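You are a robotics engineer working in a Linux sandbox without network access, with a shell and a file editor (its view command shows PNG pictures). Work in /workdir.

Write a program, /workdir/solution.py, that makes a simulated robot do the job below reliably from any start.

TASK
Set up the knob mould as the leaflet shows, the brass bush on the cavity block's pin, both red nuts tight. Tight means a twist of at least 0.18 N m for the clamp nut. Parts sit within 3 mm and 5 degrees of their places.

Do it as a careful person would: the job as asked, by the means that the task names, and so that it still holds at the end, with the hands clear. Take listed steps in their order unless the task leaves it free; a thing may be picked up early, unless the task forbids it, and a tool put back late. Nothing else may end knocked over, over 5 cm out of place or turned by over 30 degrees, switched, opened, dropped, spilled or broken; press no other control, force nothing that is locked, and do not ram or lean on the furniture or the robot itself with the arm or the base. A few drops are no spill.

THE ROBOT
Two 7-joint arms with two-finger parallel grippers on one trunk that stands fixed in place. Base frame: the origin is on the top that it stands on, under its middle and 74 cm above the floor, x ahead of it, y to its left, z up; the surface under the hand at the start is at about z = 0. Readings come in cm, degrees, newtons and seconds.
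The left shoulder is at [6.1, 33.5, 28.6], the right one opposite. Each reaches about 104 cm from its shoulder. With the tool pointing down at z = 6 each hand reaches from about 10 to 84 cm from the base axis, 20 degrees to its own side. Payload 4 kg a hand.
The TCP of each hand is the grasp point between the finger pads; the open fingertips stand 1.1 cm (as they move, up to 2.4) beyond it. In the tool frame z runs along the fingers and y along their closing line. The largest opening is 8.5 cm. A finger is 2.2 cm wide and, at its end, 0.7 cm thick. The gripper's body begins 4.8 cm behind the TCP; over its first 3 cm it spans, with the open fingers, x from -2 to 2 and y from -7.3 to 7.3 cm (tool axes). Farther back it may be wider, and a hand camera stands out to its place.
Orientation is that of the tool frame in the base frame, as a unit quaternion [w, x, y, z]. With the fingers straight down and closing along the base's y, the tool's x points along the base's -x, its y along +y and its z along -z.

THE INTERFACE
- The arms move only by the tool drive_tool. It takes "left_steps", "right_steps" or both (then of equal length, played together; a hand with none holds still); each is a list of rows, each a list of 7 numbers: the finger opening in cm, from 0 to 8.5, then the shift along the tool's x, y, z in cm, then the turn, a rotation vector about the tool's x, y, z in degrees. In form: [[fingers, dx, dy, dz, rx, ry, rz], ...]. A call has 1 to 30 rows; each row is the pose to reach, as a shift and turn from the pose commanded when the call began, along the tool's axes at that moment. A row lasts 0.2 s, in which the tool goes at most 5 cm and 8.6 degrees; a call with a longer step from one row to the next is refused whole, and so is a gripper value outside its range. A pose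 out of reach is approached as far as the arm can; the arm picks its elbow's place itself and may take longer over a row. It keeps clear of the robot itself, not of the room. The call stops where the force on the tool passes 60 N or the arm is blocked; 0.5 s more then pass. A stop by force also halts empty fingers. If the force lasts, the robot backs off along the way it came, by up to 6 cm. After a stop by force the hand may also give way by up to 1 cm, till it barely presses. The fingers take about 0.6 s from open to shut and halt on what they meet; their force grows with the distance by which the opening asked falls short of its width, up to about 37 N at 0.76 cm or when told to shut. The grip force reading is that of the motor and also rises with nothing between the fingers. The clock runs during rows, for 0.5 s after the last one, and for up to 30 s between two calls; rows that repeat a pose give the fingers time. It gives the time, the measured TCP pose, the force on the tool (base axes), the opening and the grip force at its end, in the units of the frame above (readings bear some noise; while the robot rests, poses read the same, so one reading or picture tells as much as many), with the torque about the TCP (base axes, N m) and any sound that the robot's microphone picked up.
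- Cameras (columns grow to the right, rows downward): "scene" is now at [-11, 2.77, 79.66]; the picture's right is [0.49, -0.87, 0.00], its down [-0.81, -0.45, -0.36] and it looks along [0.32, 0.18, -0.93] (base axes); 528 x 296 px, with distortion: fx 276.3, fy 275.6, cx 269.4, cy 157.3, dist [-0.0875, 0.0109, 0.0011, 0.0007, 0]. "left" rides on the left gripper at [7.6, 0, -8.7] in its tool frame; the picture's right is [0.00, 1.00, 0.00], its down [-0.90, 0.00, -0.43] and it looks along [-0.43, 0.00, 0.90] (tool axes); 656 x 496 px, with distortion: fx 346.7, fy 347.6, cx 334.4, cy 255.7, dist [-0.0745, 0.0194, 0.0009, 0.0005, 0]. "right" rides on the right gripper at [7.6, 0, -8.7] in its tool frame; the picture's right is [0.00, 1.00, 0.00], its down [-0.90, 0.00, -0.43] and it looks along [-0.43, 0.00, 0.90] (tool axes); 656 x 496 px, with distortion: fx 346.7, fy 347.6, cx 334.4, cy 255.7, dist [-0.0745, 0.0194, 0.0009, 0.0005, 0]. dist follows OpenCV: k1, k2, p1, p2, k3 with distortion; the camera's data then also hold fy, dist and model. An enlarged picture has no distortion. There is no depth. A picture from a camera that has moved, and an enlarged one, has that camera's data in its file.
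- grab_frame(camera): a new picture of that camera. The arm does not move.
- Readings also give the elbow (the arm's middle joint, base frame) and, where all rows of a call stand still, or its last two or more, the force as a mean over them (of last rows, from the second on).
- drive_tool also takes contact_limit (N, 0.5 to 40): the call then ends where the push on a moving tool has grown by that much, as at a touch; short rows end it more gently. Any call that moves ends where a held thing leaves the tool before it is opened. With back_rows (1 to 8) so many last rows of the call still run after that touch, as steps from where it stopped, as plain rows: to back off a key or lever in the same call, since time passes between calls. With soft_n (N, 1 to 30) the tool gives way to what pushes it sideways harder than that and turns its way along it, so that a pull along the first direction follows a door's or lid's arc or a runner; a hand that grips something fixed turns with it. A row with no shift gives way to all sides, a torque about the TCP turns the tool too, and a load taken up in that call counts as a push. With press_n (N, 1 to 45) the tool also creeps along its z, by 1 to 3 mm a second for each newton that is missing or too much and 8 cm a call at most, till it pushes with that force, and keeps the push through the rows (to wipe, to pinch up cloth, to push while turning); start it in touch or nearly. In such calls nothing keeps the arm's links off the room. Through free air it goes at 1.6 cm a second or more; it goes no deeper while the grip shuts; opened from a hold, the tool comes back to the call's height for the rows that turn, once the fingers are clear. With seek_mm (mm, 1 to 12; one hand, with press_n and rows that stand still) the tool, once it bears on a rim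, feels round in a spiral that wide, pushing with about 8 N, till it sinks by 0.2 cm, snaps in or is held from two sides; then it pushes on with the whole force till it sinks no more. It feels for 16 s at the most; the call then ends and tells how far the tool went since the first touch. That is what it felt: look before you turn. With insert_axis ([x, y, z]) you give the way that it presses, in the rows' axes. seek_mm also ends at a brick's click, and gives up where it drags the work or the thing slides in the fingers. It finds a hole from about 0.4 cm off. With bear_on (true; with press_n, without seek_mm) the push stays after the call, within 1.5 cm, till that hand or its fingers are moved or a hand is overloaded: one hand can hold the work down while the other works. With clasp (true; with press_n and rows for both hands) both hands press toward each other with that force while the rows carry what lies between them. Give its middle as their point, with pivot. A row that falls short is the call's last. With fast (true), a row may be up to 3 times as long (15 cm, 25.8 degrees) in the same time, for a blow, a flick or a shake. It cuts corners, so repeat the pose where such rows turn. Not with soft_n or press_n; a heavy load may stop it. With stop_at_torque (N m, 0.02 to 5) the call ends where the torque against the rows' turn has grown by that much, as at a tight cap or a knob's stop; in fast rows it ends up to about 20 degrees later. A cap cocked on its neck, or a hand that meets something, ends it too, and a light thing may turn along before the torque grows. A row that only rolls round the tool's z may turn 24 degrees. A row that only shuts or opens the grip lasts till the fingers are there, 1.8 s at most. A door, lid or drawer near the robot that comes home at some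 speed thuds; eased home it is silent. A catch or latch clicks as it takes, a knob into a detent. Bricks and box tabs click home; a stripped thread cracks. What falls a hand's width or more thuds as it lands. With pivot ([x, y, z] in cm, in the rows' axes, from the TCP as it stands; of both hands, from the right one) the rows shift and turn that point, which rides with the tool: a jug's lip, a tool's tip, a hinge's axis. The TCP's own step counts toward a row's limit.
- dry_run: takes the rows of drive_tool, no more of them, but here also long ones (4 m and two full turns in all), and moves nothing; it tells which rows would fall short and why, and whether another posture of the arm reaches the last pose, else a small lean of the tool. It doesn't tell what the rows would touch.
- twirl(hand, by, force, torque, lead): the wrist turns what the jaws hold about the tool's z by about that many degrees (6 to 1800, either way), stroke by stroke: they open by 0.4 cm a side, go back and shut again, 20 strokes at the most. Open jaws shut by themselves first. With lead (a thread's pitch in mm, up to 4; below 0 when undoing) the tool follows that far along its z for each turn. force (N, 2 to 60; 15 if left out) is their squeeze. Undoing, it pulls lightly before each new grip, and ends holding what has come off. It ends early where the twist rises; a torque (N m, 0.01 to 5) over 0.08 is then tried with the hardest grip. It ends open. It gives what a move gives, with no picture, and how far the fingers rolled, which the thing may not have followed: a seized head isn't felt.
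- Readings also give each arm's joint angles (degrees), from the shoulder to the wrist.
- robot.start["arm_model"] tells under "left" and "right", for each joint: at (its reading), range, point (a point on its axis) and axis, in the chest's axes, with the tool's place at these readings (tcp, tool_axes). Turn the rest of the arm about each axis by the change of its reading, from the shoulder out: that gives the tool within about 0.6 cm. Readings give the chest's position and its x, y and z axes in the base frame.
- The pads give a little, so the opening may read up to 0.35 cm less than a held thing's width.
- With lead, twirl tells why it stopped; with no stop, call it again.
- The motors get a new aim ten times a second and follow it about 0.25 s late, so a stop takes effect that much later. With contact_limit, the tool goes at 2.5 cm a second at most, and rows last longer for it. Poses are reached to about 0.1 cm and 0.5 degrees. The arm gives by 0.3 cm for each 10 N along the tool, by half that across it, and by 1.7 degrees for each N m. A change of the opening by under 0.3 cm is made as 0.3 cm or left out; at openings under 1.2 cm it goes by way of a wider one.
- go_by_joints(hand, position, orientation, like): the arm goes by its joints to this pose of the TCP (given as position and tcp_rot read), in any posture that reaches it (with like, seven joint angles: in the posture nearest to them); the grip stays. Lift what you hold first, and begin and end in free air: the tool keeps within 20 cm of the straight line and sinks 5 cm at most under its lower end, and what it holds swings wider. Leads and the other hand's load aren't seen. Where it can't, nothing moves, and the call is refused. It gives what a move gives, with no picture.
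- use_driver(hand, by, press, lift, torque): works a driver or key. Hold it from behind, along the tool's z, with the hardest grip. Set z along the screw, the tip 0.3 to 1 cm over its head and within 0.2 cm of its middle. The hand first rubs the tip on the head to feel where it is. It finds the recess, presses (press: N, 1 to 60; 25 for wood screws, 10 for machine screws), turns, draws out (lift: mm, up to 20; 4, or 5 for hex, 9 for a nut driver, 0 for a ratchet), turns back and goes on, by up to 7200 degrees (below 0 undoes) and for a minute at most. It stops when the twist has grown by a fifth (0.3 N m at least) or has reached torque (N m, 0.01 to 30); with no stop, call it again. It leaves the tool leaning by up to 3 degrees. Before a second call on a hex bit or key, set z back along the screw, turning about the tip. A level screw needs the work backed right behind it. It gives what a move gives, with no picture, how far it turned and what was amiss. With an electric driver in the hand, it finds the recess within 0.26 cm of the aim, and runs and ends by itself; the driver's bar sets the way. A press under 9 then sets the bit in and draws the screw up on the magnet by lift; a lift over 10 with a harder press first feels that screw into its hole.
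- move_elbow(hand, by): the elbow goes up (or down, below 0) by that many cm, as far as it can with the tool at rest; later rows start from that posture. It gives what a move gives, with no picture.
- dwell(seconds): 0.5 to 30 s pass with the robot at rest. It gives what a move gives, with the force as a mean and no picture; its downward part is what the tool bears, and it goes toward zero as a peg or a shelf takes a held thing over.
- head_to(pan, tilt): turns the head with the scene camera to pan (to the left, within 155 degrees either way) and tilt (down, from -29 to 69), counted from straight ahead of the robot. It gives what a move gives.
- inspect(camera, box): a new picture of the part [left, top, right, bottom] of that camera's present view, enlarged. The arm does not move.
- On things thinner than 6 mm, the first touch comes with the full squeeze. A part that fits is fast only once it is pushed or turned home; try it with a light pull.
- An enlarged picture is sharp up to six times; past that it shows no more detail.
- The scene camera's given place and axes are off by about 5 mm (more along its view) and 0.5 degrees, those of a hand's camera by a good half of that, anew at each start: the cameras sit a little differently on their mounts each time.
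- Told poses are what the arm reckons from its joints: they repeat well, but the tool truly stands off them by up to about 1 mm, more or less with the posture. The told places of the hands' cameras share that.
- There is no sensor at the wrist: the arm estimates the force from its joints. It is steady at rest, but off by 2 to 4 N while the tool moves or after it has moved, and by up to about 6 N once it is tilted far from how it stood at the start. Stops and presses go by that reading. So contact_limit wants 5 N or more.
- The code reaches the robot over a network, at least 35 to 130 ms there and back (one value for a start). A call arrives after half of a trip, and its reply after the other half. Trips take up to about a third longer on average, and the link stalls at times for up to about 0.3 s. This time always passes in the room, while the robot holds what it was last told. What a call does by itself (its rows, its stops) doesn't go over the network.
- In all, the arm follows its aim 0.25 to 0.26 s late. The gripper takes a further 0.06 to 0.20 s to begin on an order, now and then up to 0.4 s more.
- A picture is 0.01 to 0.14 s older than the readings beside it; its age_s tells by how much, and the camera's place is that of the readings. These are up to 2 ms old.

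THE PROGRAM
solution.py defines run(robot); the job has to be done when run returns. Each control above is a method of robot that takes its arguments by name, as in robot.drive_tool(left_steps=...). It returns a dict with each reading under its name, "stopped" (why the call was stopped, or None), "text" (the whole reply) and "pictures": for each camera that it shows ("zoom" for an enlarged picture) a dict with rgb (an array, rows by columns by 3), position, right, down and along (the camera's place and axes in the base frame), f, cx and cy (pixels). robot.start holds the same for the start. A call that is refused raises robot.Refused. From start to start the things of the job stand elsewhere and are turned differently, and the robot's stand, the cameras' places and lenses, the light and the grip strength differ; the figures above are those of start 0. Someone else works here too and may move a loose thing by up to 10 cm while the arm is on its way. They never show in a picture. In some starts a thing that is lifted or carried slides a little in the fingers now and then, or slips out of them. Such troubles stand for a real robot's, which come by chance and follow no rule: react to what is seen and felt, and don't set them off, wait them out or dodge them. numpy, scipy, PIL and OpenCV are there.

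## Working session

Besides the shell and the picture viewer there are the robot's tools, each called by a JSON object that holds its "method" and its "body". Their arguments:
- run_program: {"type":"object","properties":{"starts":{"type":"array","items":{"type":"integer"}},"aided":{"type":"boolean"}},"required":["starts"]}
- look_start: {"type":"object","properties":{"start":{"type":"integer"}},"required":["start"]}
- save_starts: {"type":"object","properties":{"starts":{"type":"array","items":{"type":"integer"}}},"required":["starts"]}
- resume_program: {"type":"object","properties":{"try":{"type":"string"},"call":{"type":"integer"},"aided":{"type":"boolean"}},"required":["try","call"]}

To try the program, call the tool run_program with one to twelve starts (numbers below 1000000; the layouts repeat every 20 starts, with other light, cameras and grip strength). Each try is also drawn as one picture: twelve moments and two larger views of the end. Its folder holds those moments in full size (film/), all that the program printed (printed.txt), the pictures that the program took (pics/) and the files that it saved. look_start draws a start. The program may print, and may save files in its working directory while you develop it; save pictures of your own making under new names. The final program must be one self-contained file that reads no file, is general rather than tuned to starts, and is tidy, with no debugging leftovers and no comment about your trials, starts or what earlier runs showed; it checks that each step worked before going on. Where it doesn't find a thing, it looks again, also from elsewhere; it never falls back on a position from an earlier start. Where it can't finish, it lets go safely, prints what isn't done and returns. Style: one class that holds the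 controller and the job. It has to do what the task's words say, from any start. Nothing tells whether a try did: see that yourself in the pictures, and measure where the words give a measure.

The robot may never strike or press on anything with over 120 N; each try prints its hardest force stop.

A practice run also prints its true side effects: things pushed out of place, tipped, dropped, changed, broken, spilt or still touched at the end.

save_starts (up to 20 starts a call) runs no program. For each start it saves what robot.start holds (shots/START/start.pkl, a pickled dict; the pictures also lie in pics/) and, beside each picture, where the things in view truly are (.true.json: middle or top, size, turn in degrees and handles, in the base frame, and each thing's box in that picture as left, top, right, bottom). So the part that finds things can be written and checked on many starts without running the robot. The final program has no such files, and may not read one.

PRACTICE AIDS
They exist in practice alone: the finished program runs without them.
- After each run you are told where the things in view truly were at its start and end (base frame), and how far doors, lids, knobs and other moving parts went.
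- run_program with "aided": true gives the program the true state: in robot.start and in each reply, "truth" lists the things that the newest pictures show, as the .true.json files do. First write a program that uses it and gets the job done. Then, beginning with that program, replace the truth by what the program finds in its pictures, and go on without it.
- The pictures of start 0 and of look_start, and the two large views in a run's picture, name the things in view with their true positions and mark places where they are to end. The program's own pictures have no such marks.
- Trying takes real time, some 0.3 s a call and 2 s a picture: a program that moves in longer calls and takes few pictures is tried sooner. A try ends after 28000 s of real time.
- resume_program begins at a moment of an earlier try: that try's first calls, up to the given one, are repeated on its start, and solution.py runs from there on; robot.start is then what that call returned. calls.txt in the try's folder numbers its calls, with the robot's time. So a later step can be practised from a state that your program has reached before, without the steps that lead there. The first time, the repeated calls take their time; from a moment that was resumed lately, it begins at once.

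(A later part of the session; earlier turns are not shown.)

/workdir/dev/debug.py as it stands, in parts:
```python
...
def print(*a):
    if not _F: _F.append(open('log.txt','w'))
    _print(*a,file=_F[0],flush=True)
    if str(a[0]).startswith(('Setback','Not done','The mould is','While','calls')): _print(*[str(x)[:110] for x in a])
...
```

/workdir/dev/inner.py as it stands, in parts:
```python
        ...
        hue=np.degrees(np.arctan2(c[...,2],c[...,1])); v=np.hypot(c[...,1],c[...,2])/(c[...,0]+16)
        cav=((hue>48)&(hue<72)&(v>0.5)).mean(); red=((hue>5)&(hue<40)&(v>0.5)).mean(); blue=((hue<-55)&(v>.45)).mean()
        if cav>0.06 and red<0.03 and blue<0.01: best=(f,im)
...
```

{"method": "run_program", "body": {"starts": [81,82,83,85,86,87,88,89,93,99,100,114]}}

```text
start 81: the program ran to its end; ended at 845 s after 393 calls; force stops 0; side effects: none; picture: runs/034_start81/film.png
truly, at the start (base frame, cm): mould bolster middle [20.3, 2.6, 4.3], turned -109.0 degrees; guide pin middle [29.4, -0.7, 3.2], turned 59.0 degrees; cavity block middle [30.0, -14.0, 2.7], turned -109.0 degrees; upper mould half middle [42.3, 23.5, 2.6], turned -34.0 degrees; sprue bush middle [24.5, -24.7, 2.2], turned 75.0 degrees; clamp nut middle [47.0, -8.8, 1.9], turned -169.0 degrees; clamp nut middle [41.8, 4.9, 1.9], turned 93.0 degrees; leaflet middle [62.7, 1.7, 13.3], turned -90.0 degrees; mould kit board middle [35.9, 1.0, 1.2], turned -90.0 degrees; microfibre cloth middle [35.8, -46.3, 2.0], its own corners [[34.6, -44.8, 0.1], [30.3, -53.2, 0.1], [43.0, -47.7, 0.1], [42.3, -36.0, 0.1]], 22% lying open
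truly, at the end (base frame, cm): mould bolster middle [33.9, 11.1, 4.6], turned -109.0 degrees; guide pin middle [34.5, 7.3, 4.2], turned 72.0 degrees; guide pin middle [33.4, 14.9, 4.2], turned 88.0 degrees; cavity block middle [34.0, 11.1, 3.7], turned -76.0 degrees; upper mould half middle [33.9, 11.1, 4.8], turned -108.0 degrees; sprue bush middle [33.9, 11.1, 6.4], turned 72.0 degrees; clamp nut middle [35.7, 16.4, 6.9], turned 132.0 degrees; clamp nut middle [32.2, 5.8, 6.9], turned 81.0 degrees; microfibre cloth middle [35.8, -46.3, 2.0], its own corners [[34.6, -44.8, 0.1], [30.3, -53.2, 0.1], [43.0, -47.7, 0.1], [42.3, -36.0, 0.1]], 22% lying open
The guide pin is in place.
The guide pin is in place.
The cavity block is in place.
The brass bush is in place.
The upper half is in place.
The sprue bush is in place.
The clamp nut is in place.
The clamp nut is in place.
The clamp nut is in place.
The mould is set up.

start 82: the program ran to its end; ended at 864 s after 458 calls; force stops 0; side effects: none; picture: runs/034_start82/film.png
truly, at the start (base frame, cm): mould bolster middle [24.5, -3.0, 4.6], turned 104.0 degrees; cavity block middle [24.8, -22.1, 2.7], turned 111.0 degrees; brass bush middle [30.1, -20.7, 2.0], turned 80.0 degrees; upper mould half middle [42.3, 18.5, 2.6], turned -3.0 degrees; sprue bush middle [34.8, -32.1, 2.2], turned -23.0 degrees; clamp nut middle [34.1, 5.6, 1.9], turned -72.0 degrees; clamp nut middle [48.4, 0.4, 1.9], turned 6.0 degrees; microfibre cloth middle [35.8, -51.3, 2.0], its own corners [[34.6, -49.8, 0.1], [30.3, -58.2, 0.1], [43.0, -52.7, 0.1], [42.3, -41.0, 0.1]], 22% lying open; leaflet middle [62.2, -2.4, 13.3], turned -90.0 degrees; mould kit board middle [35.9, -4.0, 1.2], turned -90.0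 degrees
truly, at the end (base frame, cm): mould bolster middle [29.9, -4.0, 4.6], turned 163.0 degrees; guide pin middle [33.6, -3.3, 4.2], turned -114.0 degrees; guide pin middle [26.1, -4.6, 4.2], turned -33.0 degrees; brass bush middle [29.9, -4.0, 4.2], turned 65.0 degrees; upper mould half middle [29.8, -4.0, 4.8], turned -17.0 degrees; sprue bush middle [29.8, -4.0, 6.4], turned -105.0 degrees; clamp nut middle [24.5, -2.4, 6.9], turned -30.0 degrees; clamp nut middle [35.3, -5.6, 6.9], turned 53.0 degrees; microfibre cloth middle [35.8, -51.3, 2.0], its own corners [[34.6, -49.8, 0.1], [30.3, -58.2, 0.1], [43.0, -52.7, 0.1], [42.3, -41.0, 0.1]], 22% lying open
The guide pin is in place.
The guide pin is in place.
Setback: the cavity block is not where it was seen.
The cavity block is in place.
The brass bush is in place.
The upper half is in place.
Setback: the sprue bush has slipped from the fingers.
The sprue bush is in place.
The clamp nut is in place.
The clamp nut is in place.
The clamp nut is in place.
The mould is set up.

start 83: the program ran to its end; ended at 857 s after 412 calls; force stops 0; side effects: none; picture: runs/034_start83/film.png
truly, at the start (base frame, cm): mould bolster middle [20.2, 8.2, 4.6], turned 81.0 degrees; cavity block middle [14.3, -15.0, 2.7], turned 8.0 degrees; upper mould half middle [30.1, 26.2, 2.6], turned -121.0 degrees; sprue bush middle [23.0, -28.1, 2.2], turned -8.0 degrees; clamp nut middle [28.8, -11.0, 1.9], turned 54.0 degrees; clamp nut middle [34.5, 10.5, 1.9], turned 91.0 degrees; leaflet middle [53.3, -1.0, 13.3], turned -91.0 degrees; mould kit board middle [25.9, 1.0, 1.2], turned -90.0 degrees; microfibre cloth middle [25.8, -46.3, 2.0], its own corners [[24.6, -44.8, 0.1], [20.3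, -53.2, 0.1], [33.0, -47.7, 0.1], [32.3, -36.0, 0.1]], 22% lying open
truly, at the end (base frame, cm): mould bolster middle [20.2, 8.2, 4.6], turned 80.0 degrees; guide pin middle [19.1, 11.9, 4.2], turned -69.0 degrees; guide pin middle [21.3, 4.6, 4.2], turned -19.0 degrees; upper mould half middle [20.3, 8.2, 4.8], turned -100.0 degrees; sprue bush middle [20.3, 8.2, 6.4], turned -3.0 degrees; clamp nut middle [19.3, 2.7, 6.9], turned 30.0 degrees; clamp nut middle [21.1, 13.7, 6.9], turned 69.0 degrees; microfibre cloth middle [25.8, -46.3, 2.0], its own corners [[24.6, -44.8, 0.1], [20.3, -53.2, 0.1], [33.0, -47.7, 0.1], [32.3, -36.0, 0.1]], 22% lying open
The guide pin is in place.
The guide pin is in place.
The cavity block is in place.
Setback: the brass bush has slipped from the fingers.
The brass bush is in place.
The upper half is in place.
The sprue bush is in place.
The clamp nut is in place.
The clamp nut is in place.
The clamp nut is in place.
The mould is set up.

start 85: the program ran to its end; ended at 748 s after 341 calls; force stops 0; side effects: none; picture: runs/034_start85/film.png
truly, at the start (base frame, cm): mould bolster middle [29.4, 11.0, 4.6], turned -90.0 degrees; cavity block middle [16.3, 6.5, 1.5], turned 83.0 degrees; brass bush middle [19.4, -0.1, 0.8], turned -52.0 degrees; upper mould half middle [43.6, 26.8, 2.6], turned -51.0 degrees; sprue bush middle [35.0, -13.4, 2.2], turned 68.0 degrees; clamp nut middle [32.5, -0.8, 1.9], turned -133.0 degrees; clamp nut middle [48.9, 11.4, 1.9], turned -88.0 degrees; leaflet middle [62.7, 12.8, 13.3], turned -92.0 degrees; mould kit board middle [35.9, 11.0, 1.2], turned -90.0 degrees; microfibre cloth middle [35.8, -36.3, 2.0], its own corners [[34.7, -34.8, 0.1], [30.3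, -43.2, 0.1], [43.0, -37.7, 0.1], [42.3, -26.0, 0.1]], 22% lying open
truly, at the end (base frame, cm): mould bolster middle [29.4, 11.0, 4.6], turned -90.0 degrees; guide pin middle [31.1, 7.6, 4.2], turned 75.0 degrees; guide pin middle [27.7, 14.4, 4.2], turned 44.0 degrees; upper mould half middle [29.4, 10.9, 4.8], turned -90.0 degrees; sprue bush middle [29.4, 10.9, 6.4], turned 69.0 degrees; clamp nut middle [29.4, 16.6, 6.9], turned -170.0 degrees; clamp nut middle [29.4, 5.4, 6.9], turned -93.0 degrees; microfibre cloth middle [35.8, -36.3, 2.0], its own corners [[34.7, -34.8, 0.1], [30.3, -43.2, 0.1], [43.0, -37.7, 0.1], [42.3, -26.0, 0.1]], 22% lying open
The guide pin is in place.
The guide pin is in place.
The cavity block is in place.
The brass bush is in place.
The upper half is in place.
The sprue bush is in place.
The clamp nut is in place.
The clamp nut is in place.
The clamp nut is in place.
The mould is set up.

start 86: the program ran to its end; ended at 775 s after 378 calls; force stops 0; side effects: none; picture: runs/034_start86/film.png
truly, at the start (base frame, cm): mould bolster middle [29.4, 11.0, 4.6], turned -90.0 degrees; cavity block middle [17.2, 20.1, 1.5], turned 49.0 degrees; upper mould half middle [37.4, 38.1, 2.6], turned 180.0 degrees; sprue bush middle [35.2, -10.5, 2.2], turned 135.0 degrees; clamp nut middle [38.8, 24.3, 1.9], turned -156.0 degrees; clamp nut middle [39.4, 13.7, 1.9], turned 98.0 degrees; leaflet middle [63.3, 9.4, 13.3], turned -91.0 degrees; mould kit board middle [35.9, 11.0, 1.2], turned -90.0 degrees; microfibre cloth middle [35.8, -36.3, 2.0], its own corners [[34.7, -34.8, 0.1], [30.3, -43.2, 0.1], [43.0, -37.7, 0.1], [42.3, -26.0, 0.1]], 22% lying open; printed vase middle [83.0, 2.4, 45.3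], turned -75.0 degrees
truly, at the end (base frame, cm): mould bolster middle [29.4, 11.0, 4.6], turned -90.0 degrees; guide pin middle [31.0, 7.6, 4.2], turned 40.0 degrees; guide pin middle [27.7, 14.4, 4.2], turned -17.0 degrees; upper mould half middle [29.4, 11.0, 4.8], turned 90.0 degrees; sprue bush middle [29.4, 11.0, 6.4], turned 134.0 degrees; clamp nut middle [29.3, 5.4, 6.9], turned 157.0 degrees; clamp nut middle [29.4, 16.6, 6.9], turned 64.0 degrees; microfibre cloth middle [35.8, -36.3, 2.0], its own corners [[34.7, -34.8, 0.1], [30.3, -43.2, 0.1], [43.0, -37.7, 0.1], [42.3, -26.0, 0.1]], 22% lying open
The guide pin is in place.
The guide pin is in place.
Setback: the cavity block has slipped from the fingers.
The cavity block is in place.
The brass bush is in place.
The upper half is in place.
The sprue bush is in place.
The clamp nut is in place.
The clamp nut is in place.
The clamp nut is in place.
The mould is set up.

start 87: the program ran to its end; ended at 790 s after 375 calls; force stops 0; side effects: none; picture: runs/034_start87/film.png
truly, at the start (base frame, cm): mould bolster middle [27.9, 8.4, 4.6], turned -56.0 degrees; cavity block middle [22.9, -5.3, 2.7], turned -36.0 degrees; brass bush middle [20.2, -10.6, 0.8], turned 20.0 degrees; upper mould half middle [35.2, 32.8, 2.6], turned -175.0 degrees; sprue bush middle [28.6, -20.8, 2.2], turned -151.0 degrees; clamp nut middle [41.0, 14.6, 1.9], turned 19.0 degrees; clamp nut middle [48.2, -0.9, 1.9], turned -17.0 degrees; mould kit board middle [35.9, 6.0, 1.2], turned -90.0 degrees; microfibre cloth middle [35.8, -41.3, 2.0], its own corners [[34.7, -39.8, 0.1], [30.3, -48.2, 0.1], [43.0, -42.7, 0.1], [42.3, -31.0, 0.1]], 22% lying open; leaflet middle [63.4,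 7.9, 13.3], turned -90.0 degrees
truly, at the end (base frame, cm): mould bolster middle [29.8, 4.1, 4.6], turned -56.0 degrees; guide pin middle [26.5, 6.0, 4.2], turned 59.0 degrees; guide pin middle [33.1, 2.3, 4.2], turned -9.0 degrees; cavity block middle [29.8, 4.1, 3.7], turned -2.0 degrees; brass bush middle [29.8, 4.1, 4.2], turned 8.0 degrees; upper mould half middle [29.8, 4.1, 4.8], turned 124.0 degrees; sprue bush middle [29.8, 4.1, 6.4], turned -146.0 degrees; clamp nut middle [33.0, -0.5, 6.9], turned -31.0 degrees; clamp nut middle [26.7, 8.8, 6.9], turned -58.0 degrees; microfibre cloth middle [35.8, -41.3, 2.0], its own corners [[34.7, -39.8, 0.1], [30.3, -48.2, 0.1], [43.0, -42.7, 0.1], [42.3, -31.0, 0.1]], 22% lying open
The guide pin is in place.
The guide pin is in place.
The cavity block is in place.
The brass bush is in place.
The upper half is in place.
The sprue bush is in place.
The clamp nut is in place.
The clamp nut is in place.
The clamp nut is in place.
The mould is set up.

start 88: the program ran to its end; ended at 797 s after 396 calls; force stops 0; side effects: none; picture: runs/034_start88/film.png
truly, at the start (base frame, cm): mould bolster middle [28.7, -0.3, 4.6], turned -91.0 degrees; cavity block middle [22.9, -11.9, 2.7], turned -96.0 degrees; brass bush middle [21.6, -4.0, 2.0], turned 29.0 degrees; upper mould half middle [42.8, 13.9, 2.6], turned 12.0 degrees; sprue bush middle [24.1, -30.2, 2.2], turned 9.0 degrees; clamp nut middle [38.5, 25.9, 1.9], turned -46.0 degrees; clamp nut middle [32.2, 13.5, 1.9], turned -8.0 degrees; leaflet middle [62.3, -2.2, 13.3], turned -91.0 degrees; mould kit board middle [35.2, -0.4, 1.2], turned -91.0 degrees; microfibre cloth middle [35.8, -46.3, 2.0], its own corners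 [[34.7, -44.8, 0.1], [30.3, -53.2, 0.1], [43.1, -47.6, 0.1], [42.3, -35.9, 0.1]], 22% lying open
truly, at the end (base frame, cm): mould bolster middle [28.7, -0.3, 4.6], turned -91.0 degrees; guide pin middle [30.3, -3.7, 4.2], turned 53.0 degrees; guide pin middle [27.0, 3.1, 4.2], turned 93.0 degrees; cavity block middle [28.7, -0.3, 3.7], turned -36.0 degrees; upper mould half middle [28.6, -0.3, 4.8], turned 89.0 degrees; sprue bush middle [28.7, -0.2, 6.4], turned 9.0 degrees; clamp nut middle [28.6, -5.9, 6.9], turned 72.0 degrees; clamp nut middle [28.8, 5.3, 6.9], turned -51.0 degrees; microfibre cloth middle [35.8, -46.3, 2.0], its own corners [[34.7, -44.8, 0.1], [30.3, -53.2, 0.1], [43.1, -47.6, 0.1], [42.3, -35.9, 0.1]], 22% lying open
The guide pin is in place.
The guide pin is in place.
Setback: the cavity block has slipped from the fingers.
The cavity block is in place.
The brass bush is in place.
The upper half is in place.
The sprue bush is in place.
The clamp nut is in place.
The clamp nut is in place.
The clamp nut is in place.
The mould is set up.

start 89: the program ran to its end; ended at 808 s after 384 calls; force stops 0; side effects: none; picture: runs/034_start89/film.png
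truly, at the start (base frame, cm): mould bolster middle [17.0, 0.3, 4.1], turned 161.0 degrees; guide pin middle [17.3, -11.2, 2.0], turned -83.0 degrees; guide pin middle [21.0, 10.1, 3.2], turned -17.0 degrees; cavity block middle [21.3, -16.0, 2.7], turned 61.0 degrees; brass bush middle [27.2, -8.4, 2.0], turned 148.0 degrees; upper mould half middle [34.1, 20.4, 2.6], turned 88.0 degrees; sprue bush middle [35.8, -13.1, 2.2], turned 50.0 degrees; clamp nut middle [44.3, 15.3, 1.9], turned -71.0 degrees; clamp nut middle [37.0, -6.4, 1.9], turned 112.0 degrees; microfibre cloth middle [35.8, -46.3, 2.0], its own corners [[34.6, -44.8, 0.1], [30.3, -53.2, 0.1], [43.0, -47.7, 0.1], [42.3, -36.0, 0.1]], 22% lying open; mould kit board middle [34.3, 3.7, 1.2], turned -91.0 degrees; leaflet middle [62.5, -8.3, 13.3], turned -92.0 degrees
truly, at the end (base frame, cm): mould bolster middle [28.2, 1.7, 4.6], turned -169.0 degrees; guide pin middle [31.2, 4.0, 4.2], turned -15.0 degrees; guide pin middle [25.2, -0.7, 4.2], turned 45.0 degrees; cavity block middle [28.2, 1.7, 3.7], turned 104.0 degrees; brass bush middle [28.2, 1.7, 4.2], turned 145.0 degrees; upper mould half middle [28.2, 1.6, 4.8], turned 11.0 degrees; sprue bush middle [28.2, 1.6, 6.4], turned 45.0 degrees; clamp nut middle [33.7, 2.8, 6.9], turned -50.0 degrees; clamp nut middle [22.7, 0.6, 6.9], turned 84.0 degrees; microfibre cloth middle [35.8, -46.3, 2.0], its own corners [[34.6, -44.8, 0.1], [30.3, -53.2, 0.1], [43.0, -47.7, 0.1], [42.3, -36.0, 0.1]], 22% lying open
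The guide pin is in place.
The guide pin is in place.
The cavity block is in place.
The brass bush is in place.
The upper half is in place.
The sprue bush is in place.
The clamp nut is in place.
The clamp nut is in place.
The clamp nut is in place.
The mould is set up.

start 93: the program ran to its end; ended at 789 s after 371 calls; force stops 0; side effects: none; picture: runs/034_start93/film.png
truly, at the start (base frame, cm): mould bolster middle [14.3, -16.6, 4.1], turned -1.0 degrees; cavity block middle [13.5, 5.5, 1.5], turned -58.0 degrees; upper mould half middle [28.7, 14.5, 2.6], turned -132.0 degrees; sprue bush middle [35.5, -25.6, 2.2], turned 46.0 degrees; clamp nut middle [28.2, -18.0, 1.9], turned -80.0 degrees; clamp nut middle [43.9, -13.2, 1.9], turned -168.0 degrees; leaflet middle [57.5, -10.4, 13.3], turned -90.0 degrees; microfibre cloth middle [30.8, -56.3, 2.0], its own corners [[29.6, -54.8, 0.1], [25.3, -63.2, 0.1], [38.0, -57.7, 0.1], [37.3, -46.0, 0.1]], 22% lying open; mould kit board middle [31.9, -11.9, 1.2], turned -90.0 degrees
truly, at the end (base frame, cm): mould bolster middle [35.9, -5.9, 4.6], turned 59.0 degrees; guide pin middle [35.6, -9.7, 4.2], turned 153.0 degrees; guide pin middle [36.2, -2.2, 4.2], turned 156.0 degrees; upper mould half middle [35.9, -6.0, 4.8], turned -121.0 degrees; sprue bush middle [35.9, -6.0, 6.4], turned 45.0 degrees; clamp nut middle [33.0, -10.7, 6.9], turned 170.0 degrees; clamp nut middle [38.8, -1.1, 6.9], turned 151.0 degrees; microfibre cloth middle [30.8, -56.3, 2.0], its own corners [[29.6, -54.8, 0.1], [25.3, -63.2, 0.1], [38.0, -57.7, 0.1], [37.3, -46.0, 0.1]], 22% lying open
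The guide pin is in place.
The guide pin is in place.
The cavity block is in place.
The brass bush is in place.
The upper half is in place.
The sprue bush is in place.
The clamp nut is in place.
The clamp nut is in place.
The clamp nut is in place.
The mould is set up.

start 99: the program ran to its end; ended at 739 s after 353 calls; force stops 0; side effects: none; picture: runs/034_start99/film.png
truly, at the start (base frame, cm): mould bolster middle [21.2, -1.8, 4.5], turned 2.0 degrees; cavity block middle [20.5, -16.1, 2.7], turned 88.0 degrees; upper mould half middle [32.6, 15.1, 2.6], turned 102.0 degrees; sprue bush middle [30.8, -33.7, 2.2], turned -129.0 degrees; clamp nut middle [36.9, -0.9, 1.9], turned -80.0 degrees; clamp nut middle [27.8, -20.1, 1.9], turned 75.0 degrees; leaflet middle [58.0, -11.8, 13.3], turned -92.0 degrees; microfibre cloth middle [30.8, -56.3, 2.0], its own corners [[29.6, -54.8, 0.1], [25.3, -63.2, 0.1], [38.0, -57.7, 0.1], [37.3, -46.0, 0.1]], 22% lying open; mould kit board middle [30.9, -9.0, 1.2], turned -90.0 degrees
truly, at the end (base frame, cm): mould bolster middle [31.0, -8.9, 4.6], turned -28.0 degrees; guide pin middle [34.8, -9.0, 4.2], turned 48.0 degrees; guide pin middle [27.2, -8.9, 4.2], turned 46.0 degrees; upper mould half middle [31.0, -9.0, 4.8], turned 152.0 degrees; sprue bush middle [31.0, -9.0, 6.4], turned -95.0 degrees; clamp nut middle [26.0, -6.3, 6.9], turned -161.0 degrees; clamp nut middle [36.0, -11.6, 6.9], turned 39.0 degrees; microfibre cloth middle [30.8, -56.3, 2.0], its own corners [[29.6, -54.8, 0.1], [25.3, -63.2, 0.1], [38.0, -57.7, 0.1], [37.3, -46.0, 0.1]], 22% lying open
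The guide pin is in place.
The guide pin is in place.
The cavity block is in place.
The brass bush is in place.
The upper half is in place.
The sprue bush is in place.
The clamp nut is in place.
The clamp nut is in place.
The clamp nut is in place.
The mould is set up.

start 100: the program ran to its end; ended at 818 s after 392 calls; force stops 0; side effects: none; picture: runs/034_start100/film.png
truly, at the start (base frame, cm): mould bolster middle [25.0, 16.0, 4.6], turned -178.0 degrees; cavity block middle [15.2, -8.7, 2.1], turned -135.0 degrees; brass bush middle [15.3, 10.1, 0.8], turned -88.0 degrees; upper mould half middle [34.0, 27.9, 2.6], turned -18.0 degrees; sprue bush middle [30.8, -18.0, 2.2], turned -85.0 degrees; clamp nut middle [40.6, -0.2, 1.9], turned 144.0 degrees; clamp nut middle [36.8, 17.3, 1.9], turned -71.0 degrees; leaflet middle [57.7, 4.8, 13.3], turned -88.0 degrees; mould kit board middle [31.2, 8.3, 1.2], turned -91.0 degrees; microfibre cloth middle [30.8, -36.3, 2.0], its own corners [[29.7, -34.8, 0.1], [25.3, -43.2, 0.1], [38.1, -37.6, 0.1], [37.3, -25.9, 0.1]], 22% lying open
truly, at the end (base frame, cm): mould bolster middle [25.0, 16.0, 4.6], turned -178.0 degrees; guide pin middle [28.4, 17.9, 4.2], turned 164.0 degrees; guide pin middle [21.7, 14.2, 4.2], turned 108.0 degrees; upper mould half middle [25.0, 16.0, 4.8], turned -178.0 degrees; sprue bush middle [25.0, 16.0, 6.4], turned -110.0 degrees; clamp nut middle [30.6, 16.3, 6.9], turned 73.0 degrees; clamp nut middle [19.4, 15.8, 6.9], turned -166.0 degrees; microfibre cloth middle [30.8, -36.3, 2.0], its own corners [[29.7, -34.8, 0.1], [25.3, -43.2, 0.1], [38.1, -37.6, 0.1], [37.3, -25.9, 0.1]], 22% lying open
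The guide pin is in place.
The guide pin is in place.
The cavity block is in place.
The brass bush is in place.
The upper half is in place.
The sprue bush is in place.
The clamp nut is in place.
The clamp nut is in place.
The clamp nut is in place.
The mould is set up.

start 114: the program ran to its end; ended at 887 s after 443 calls; force stops 0; side effects: none; picture: runs/034_start114/film.png
truly, at the start (base frame, cm): mould bolster middle [11.2, 2.1, 4.3], turned 84.0 degrees; cavity block middle [17.2, -16.7, 2.7], turned -29.0 degrees; upper mould half middle [27.0, 15.8, 2.6], turned -119.0 degrees; sprue bush middle [27.0, -22.8, 2.2], turned 134.0 degrees; clamp nut middle [36.2, 9.9, 1.9], turned -27.0 degrees; clamp nut middle [32.5, -9.9, 1.9], turned 68.0 degrees; leaflet middle [52.3, -5.4, 13.3], turned -89.0 degrees; microfibre cloth middle [25.8, -46.3, 2.0], its own corners [[24.6, -44.8, 0.1], [20.3, -53.2, 0.1], [33.0, -47.7, 0.1], [32.3, -36.0, 0.1]], 22% lying open; mould kit board middle [25.9, 1.0, 1.2], turned -90.0 degrees
truly, at the end (base frame, cm): mould bolster middle [26.0, -2.8, 4.6], turned 23.0 degrees; guide pin middle [28.5, 0.1, 4.2], turned -53.0 degrees; guide pin middle [23.5, -5.7, 4.2], turned 117.0 degrees; cavity block middle [26.0, -2.8, 3.7], turned -49.0 degrees; upper mould half middle [26.0, -2.8, 4.8], turned -157.0 degrees; sprue bush middle [26.0, -2.8, 6.4], turned 142.0 degrees; clamp nut middle [20.9, -5.0, 6.9], turned -108.0 degrees; clamp nut middle [31.1, -0.6, 6.9], turned 99.0 degrees; microfibre cloth middle [25.8, -46.3, 2.0], its own corners [[24.6, -44.8, 0.1], [20.3, -53.2, 0.1], [33.0, -47.7, 0.1], [32.3, -36.0, 0.1]], 22% lying open
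The guide pin is in place.
The guide pin is in place.
The cavity block is in place.
The brass bush is in place.
The upper half is in place.
Setback: the sprue bush has slipped from the fingers.
The sprue bush is in place.
The clamp nut is in place.
The clamp nut is in place.
The clamp nut is in place.
The mould is set up.
```

```bash
cd /workdir; sed -i 's/(hue>48)&(hue<72)&(v>0.5)/(hue>48)\&(hue<72)\&(v>0.42)/' dev/inner.py; python3 dev/inner.py 034; cmp solution.py final_034.py && cmp solution.py runs/034_start81/solution.py && echo "solution.py is the tested file"; grep -h Setback runs/034_*/printed.txt | sort | uniq -c; grep -n "#" solution.py | cut -c1-125
python3 - <<'E'
import numpy as np
# bolster xy, turn, pins, upper xy, sprue xy, nuts: the true end places reported for the twelve tries
R={81:((33.9,11.1),-109,[(34.5,7.3),(33.4,14.9)],(33.9,11.1),(33.9,11.1),[(35.7,16.4),(32.2,5.8)]),
82:((29.9,-4.0),163,[(33.6,-3.3),(26.1,-4.6)],(29.8,-4.0),(29.8,-4.0),[(24.5,-2.4),(35.3,-5.6)]),
83:((20.2,8.2),80,[(19.1,11.9),(21.3,4.6)],(20.3,8.2),(20.3,8.2),[(19.3,2.7),(21.1,13.7)]),
85:((29.4,11.0),-90,[(31.1,7.6),(27.7,14.4)],(29.4,10.9),(29.4,10.9),[(29.4,16.6),(29.4,5.4)]),
86:((29.4,11.0),-90,[(31.0,7.6),(27.7,14.4)],(29.4,11.0),(29.4,11.0),[(29.3,5.4),(29.4,16.6)]),
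87:((29.8,4.1),-56,[(26.5,6.0),(33.1,2.3)],(29.8,4.1),(29.8,4.1),[(33.0,-.5),(26.7,8.8)]),
88:((28.7,-.3),-91,[(30.3,-3.7),(27.0,3.1)],(28.6,-.3),(28.7,-.2),[(28.6,-5.9),(28.8,5.3)]),
89:((28.2,1.7),-169,[(31.2,4.0),(25.2,-.7)],(28.2,1.6),(28.2,1.6),[(33.7,2.8),(22.7,.6)]),
93:((35.9,-5.9),59,[(35.6,-9.7),(36.2,-2.2)],(35.9,-6.0),(35.9,-6.0),[(33.0,-10.7),(38.8,-1.1)]),
99:((31.0,-8.9),-28,[(34.8,-9.0),(27.2,-8.9)],(31.0,-9.0),(31.0,-9.0),[(26.0,-6.3),(36.0,-11.6)]),
100:((25.0,16.0),-178,[(28.4,17.9),(21.7,14.2)],(25.0,16.0),(25.0,16.0),[(30.6,16.3),(19.4,15.8)]),
114:((26.0,-2.8),23,[(28.5,.1),(23.5,-5.7)],(26.0,-2.8),(26.0,-2.8),[(20.9,-5.0),(31.1,-.6)])}
w={}
for s,(b,a,p,u,sp,n) in R.items():
    l=lambda q:(complex(*q)-complex(*b))*np.exp(-1j*np.radians(a))
    w[s]=round(10*max([min(abs(l(q)-t),abs(l(q)+t)) for qs,t in((p,3.4+1.7j),(n,5.6),([u,sp],0)) for q in qs]),1)
print('worst offset, mm',w)
E
```

```text
solution.py is the tested file
      1 Setback: the brass bush has slipped from the fingers.
      2 Setback: the cavity block has slipped from the fingers.
      1 Setback: the cavity block is not where it was seen.
      2 Setback: the sprue bush has slipped from the fingers.
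17:# ---------------------------------------------------------------- geometry
82:# ---------------------------------------------------------------- the kit
156:# ---------------------------------------------------------------- fitting shapes to pictures
424:# ---------------------------------------------------------------- finding things
698:# ---------------------------------------------------------------- the arms and their grasps
703:GRIPS = {  # the width between the fingers, and the height of the fingertips over the part's foot
855:# ---------------------------------------------------------------- the job
858:# Each part with its place on the bolster, the heights of its seat and of the seat's mouth,
859:# and the height over its seat below which it has been caught.
866:ORDER = STEPS + [STEPS[-2]]  # the first nut is tried again at the end, as the second may have relieved it
901:    # ------------------------------------------------------------ moving
1091:    # ------------------------------------------------------------ what is known of the table
1133:    # ------------------------------------------------------------ looking
1324:    # ------------------------------------------------------------ picking up and putting down
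1462:                    if 60 < tilt(pose) < 120:  # a part that has to lie is not laid as it has lain before
1495:    # ------------------------------------------------------------ the steps
1604:            least = 0.45 if local[2, 3] < 0.4 else 0.75 * USUAL_SUPPORT[step.kind]  # a cocked part fits badly
worst offset, mm {81: np.float64(1.2), 82: np.float64(1.0), 83: np.float64(1.0), 85: np.float64(1.0), 86: np.float64(1.0), 87: np.float64(0.8), 88: np.float64(1.0), 89: np.float64(1.0), 93: np.float64(1.0), 99: np.float64(1.0), 100: np.float64(1.0), 114: np.float64(0.6)}
```

View /workdir/m0.png

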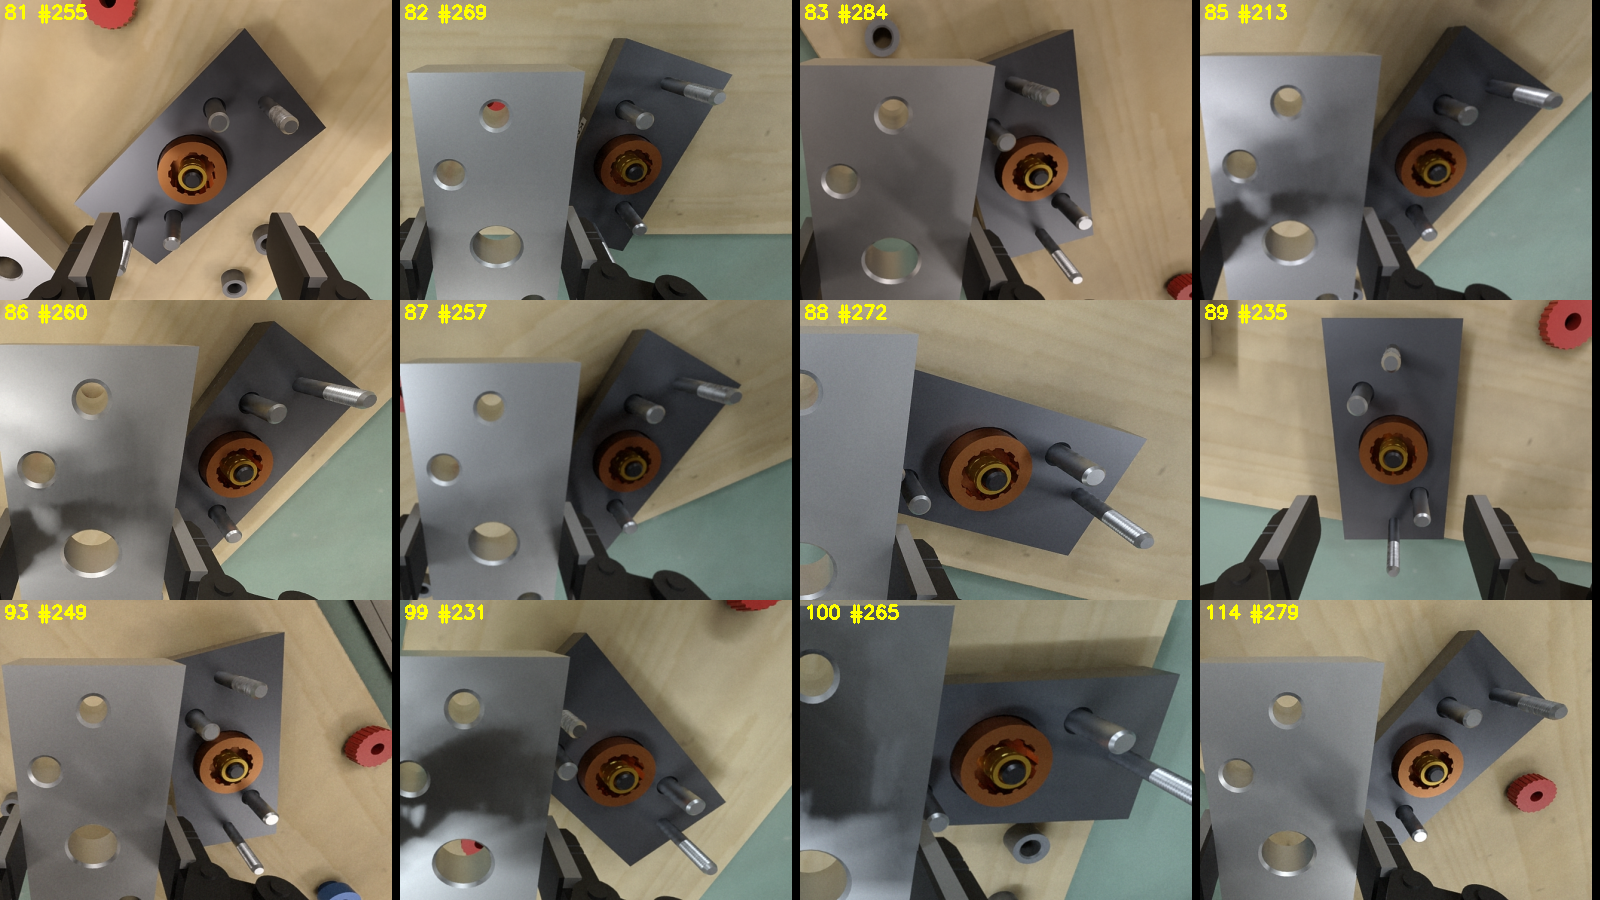

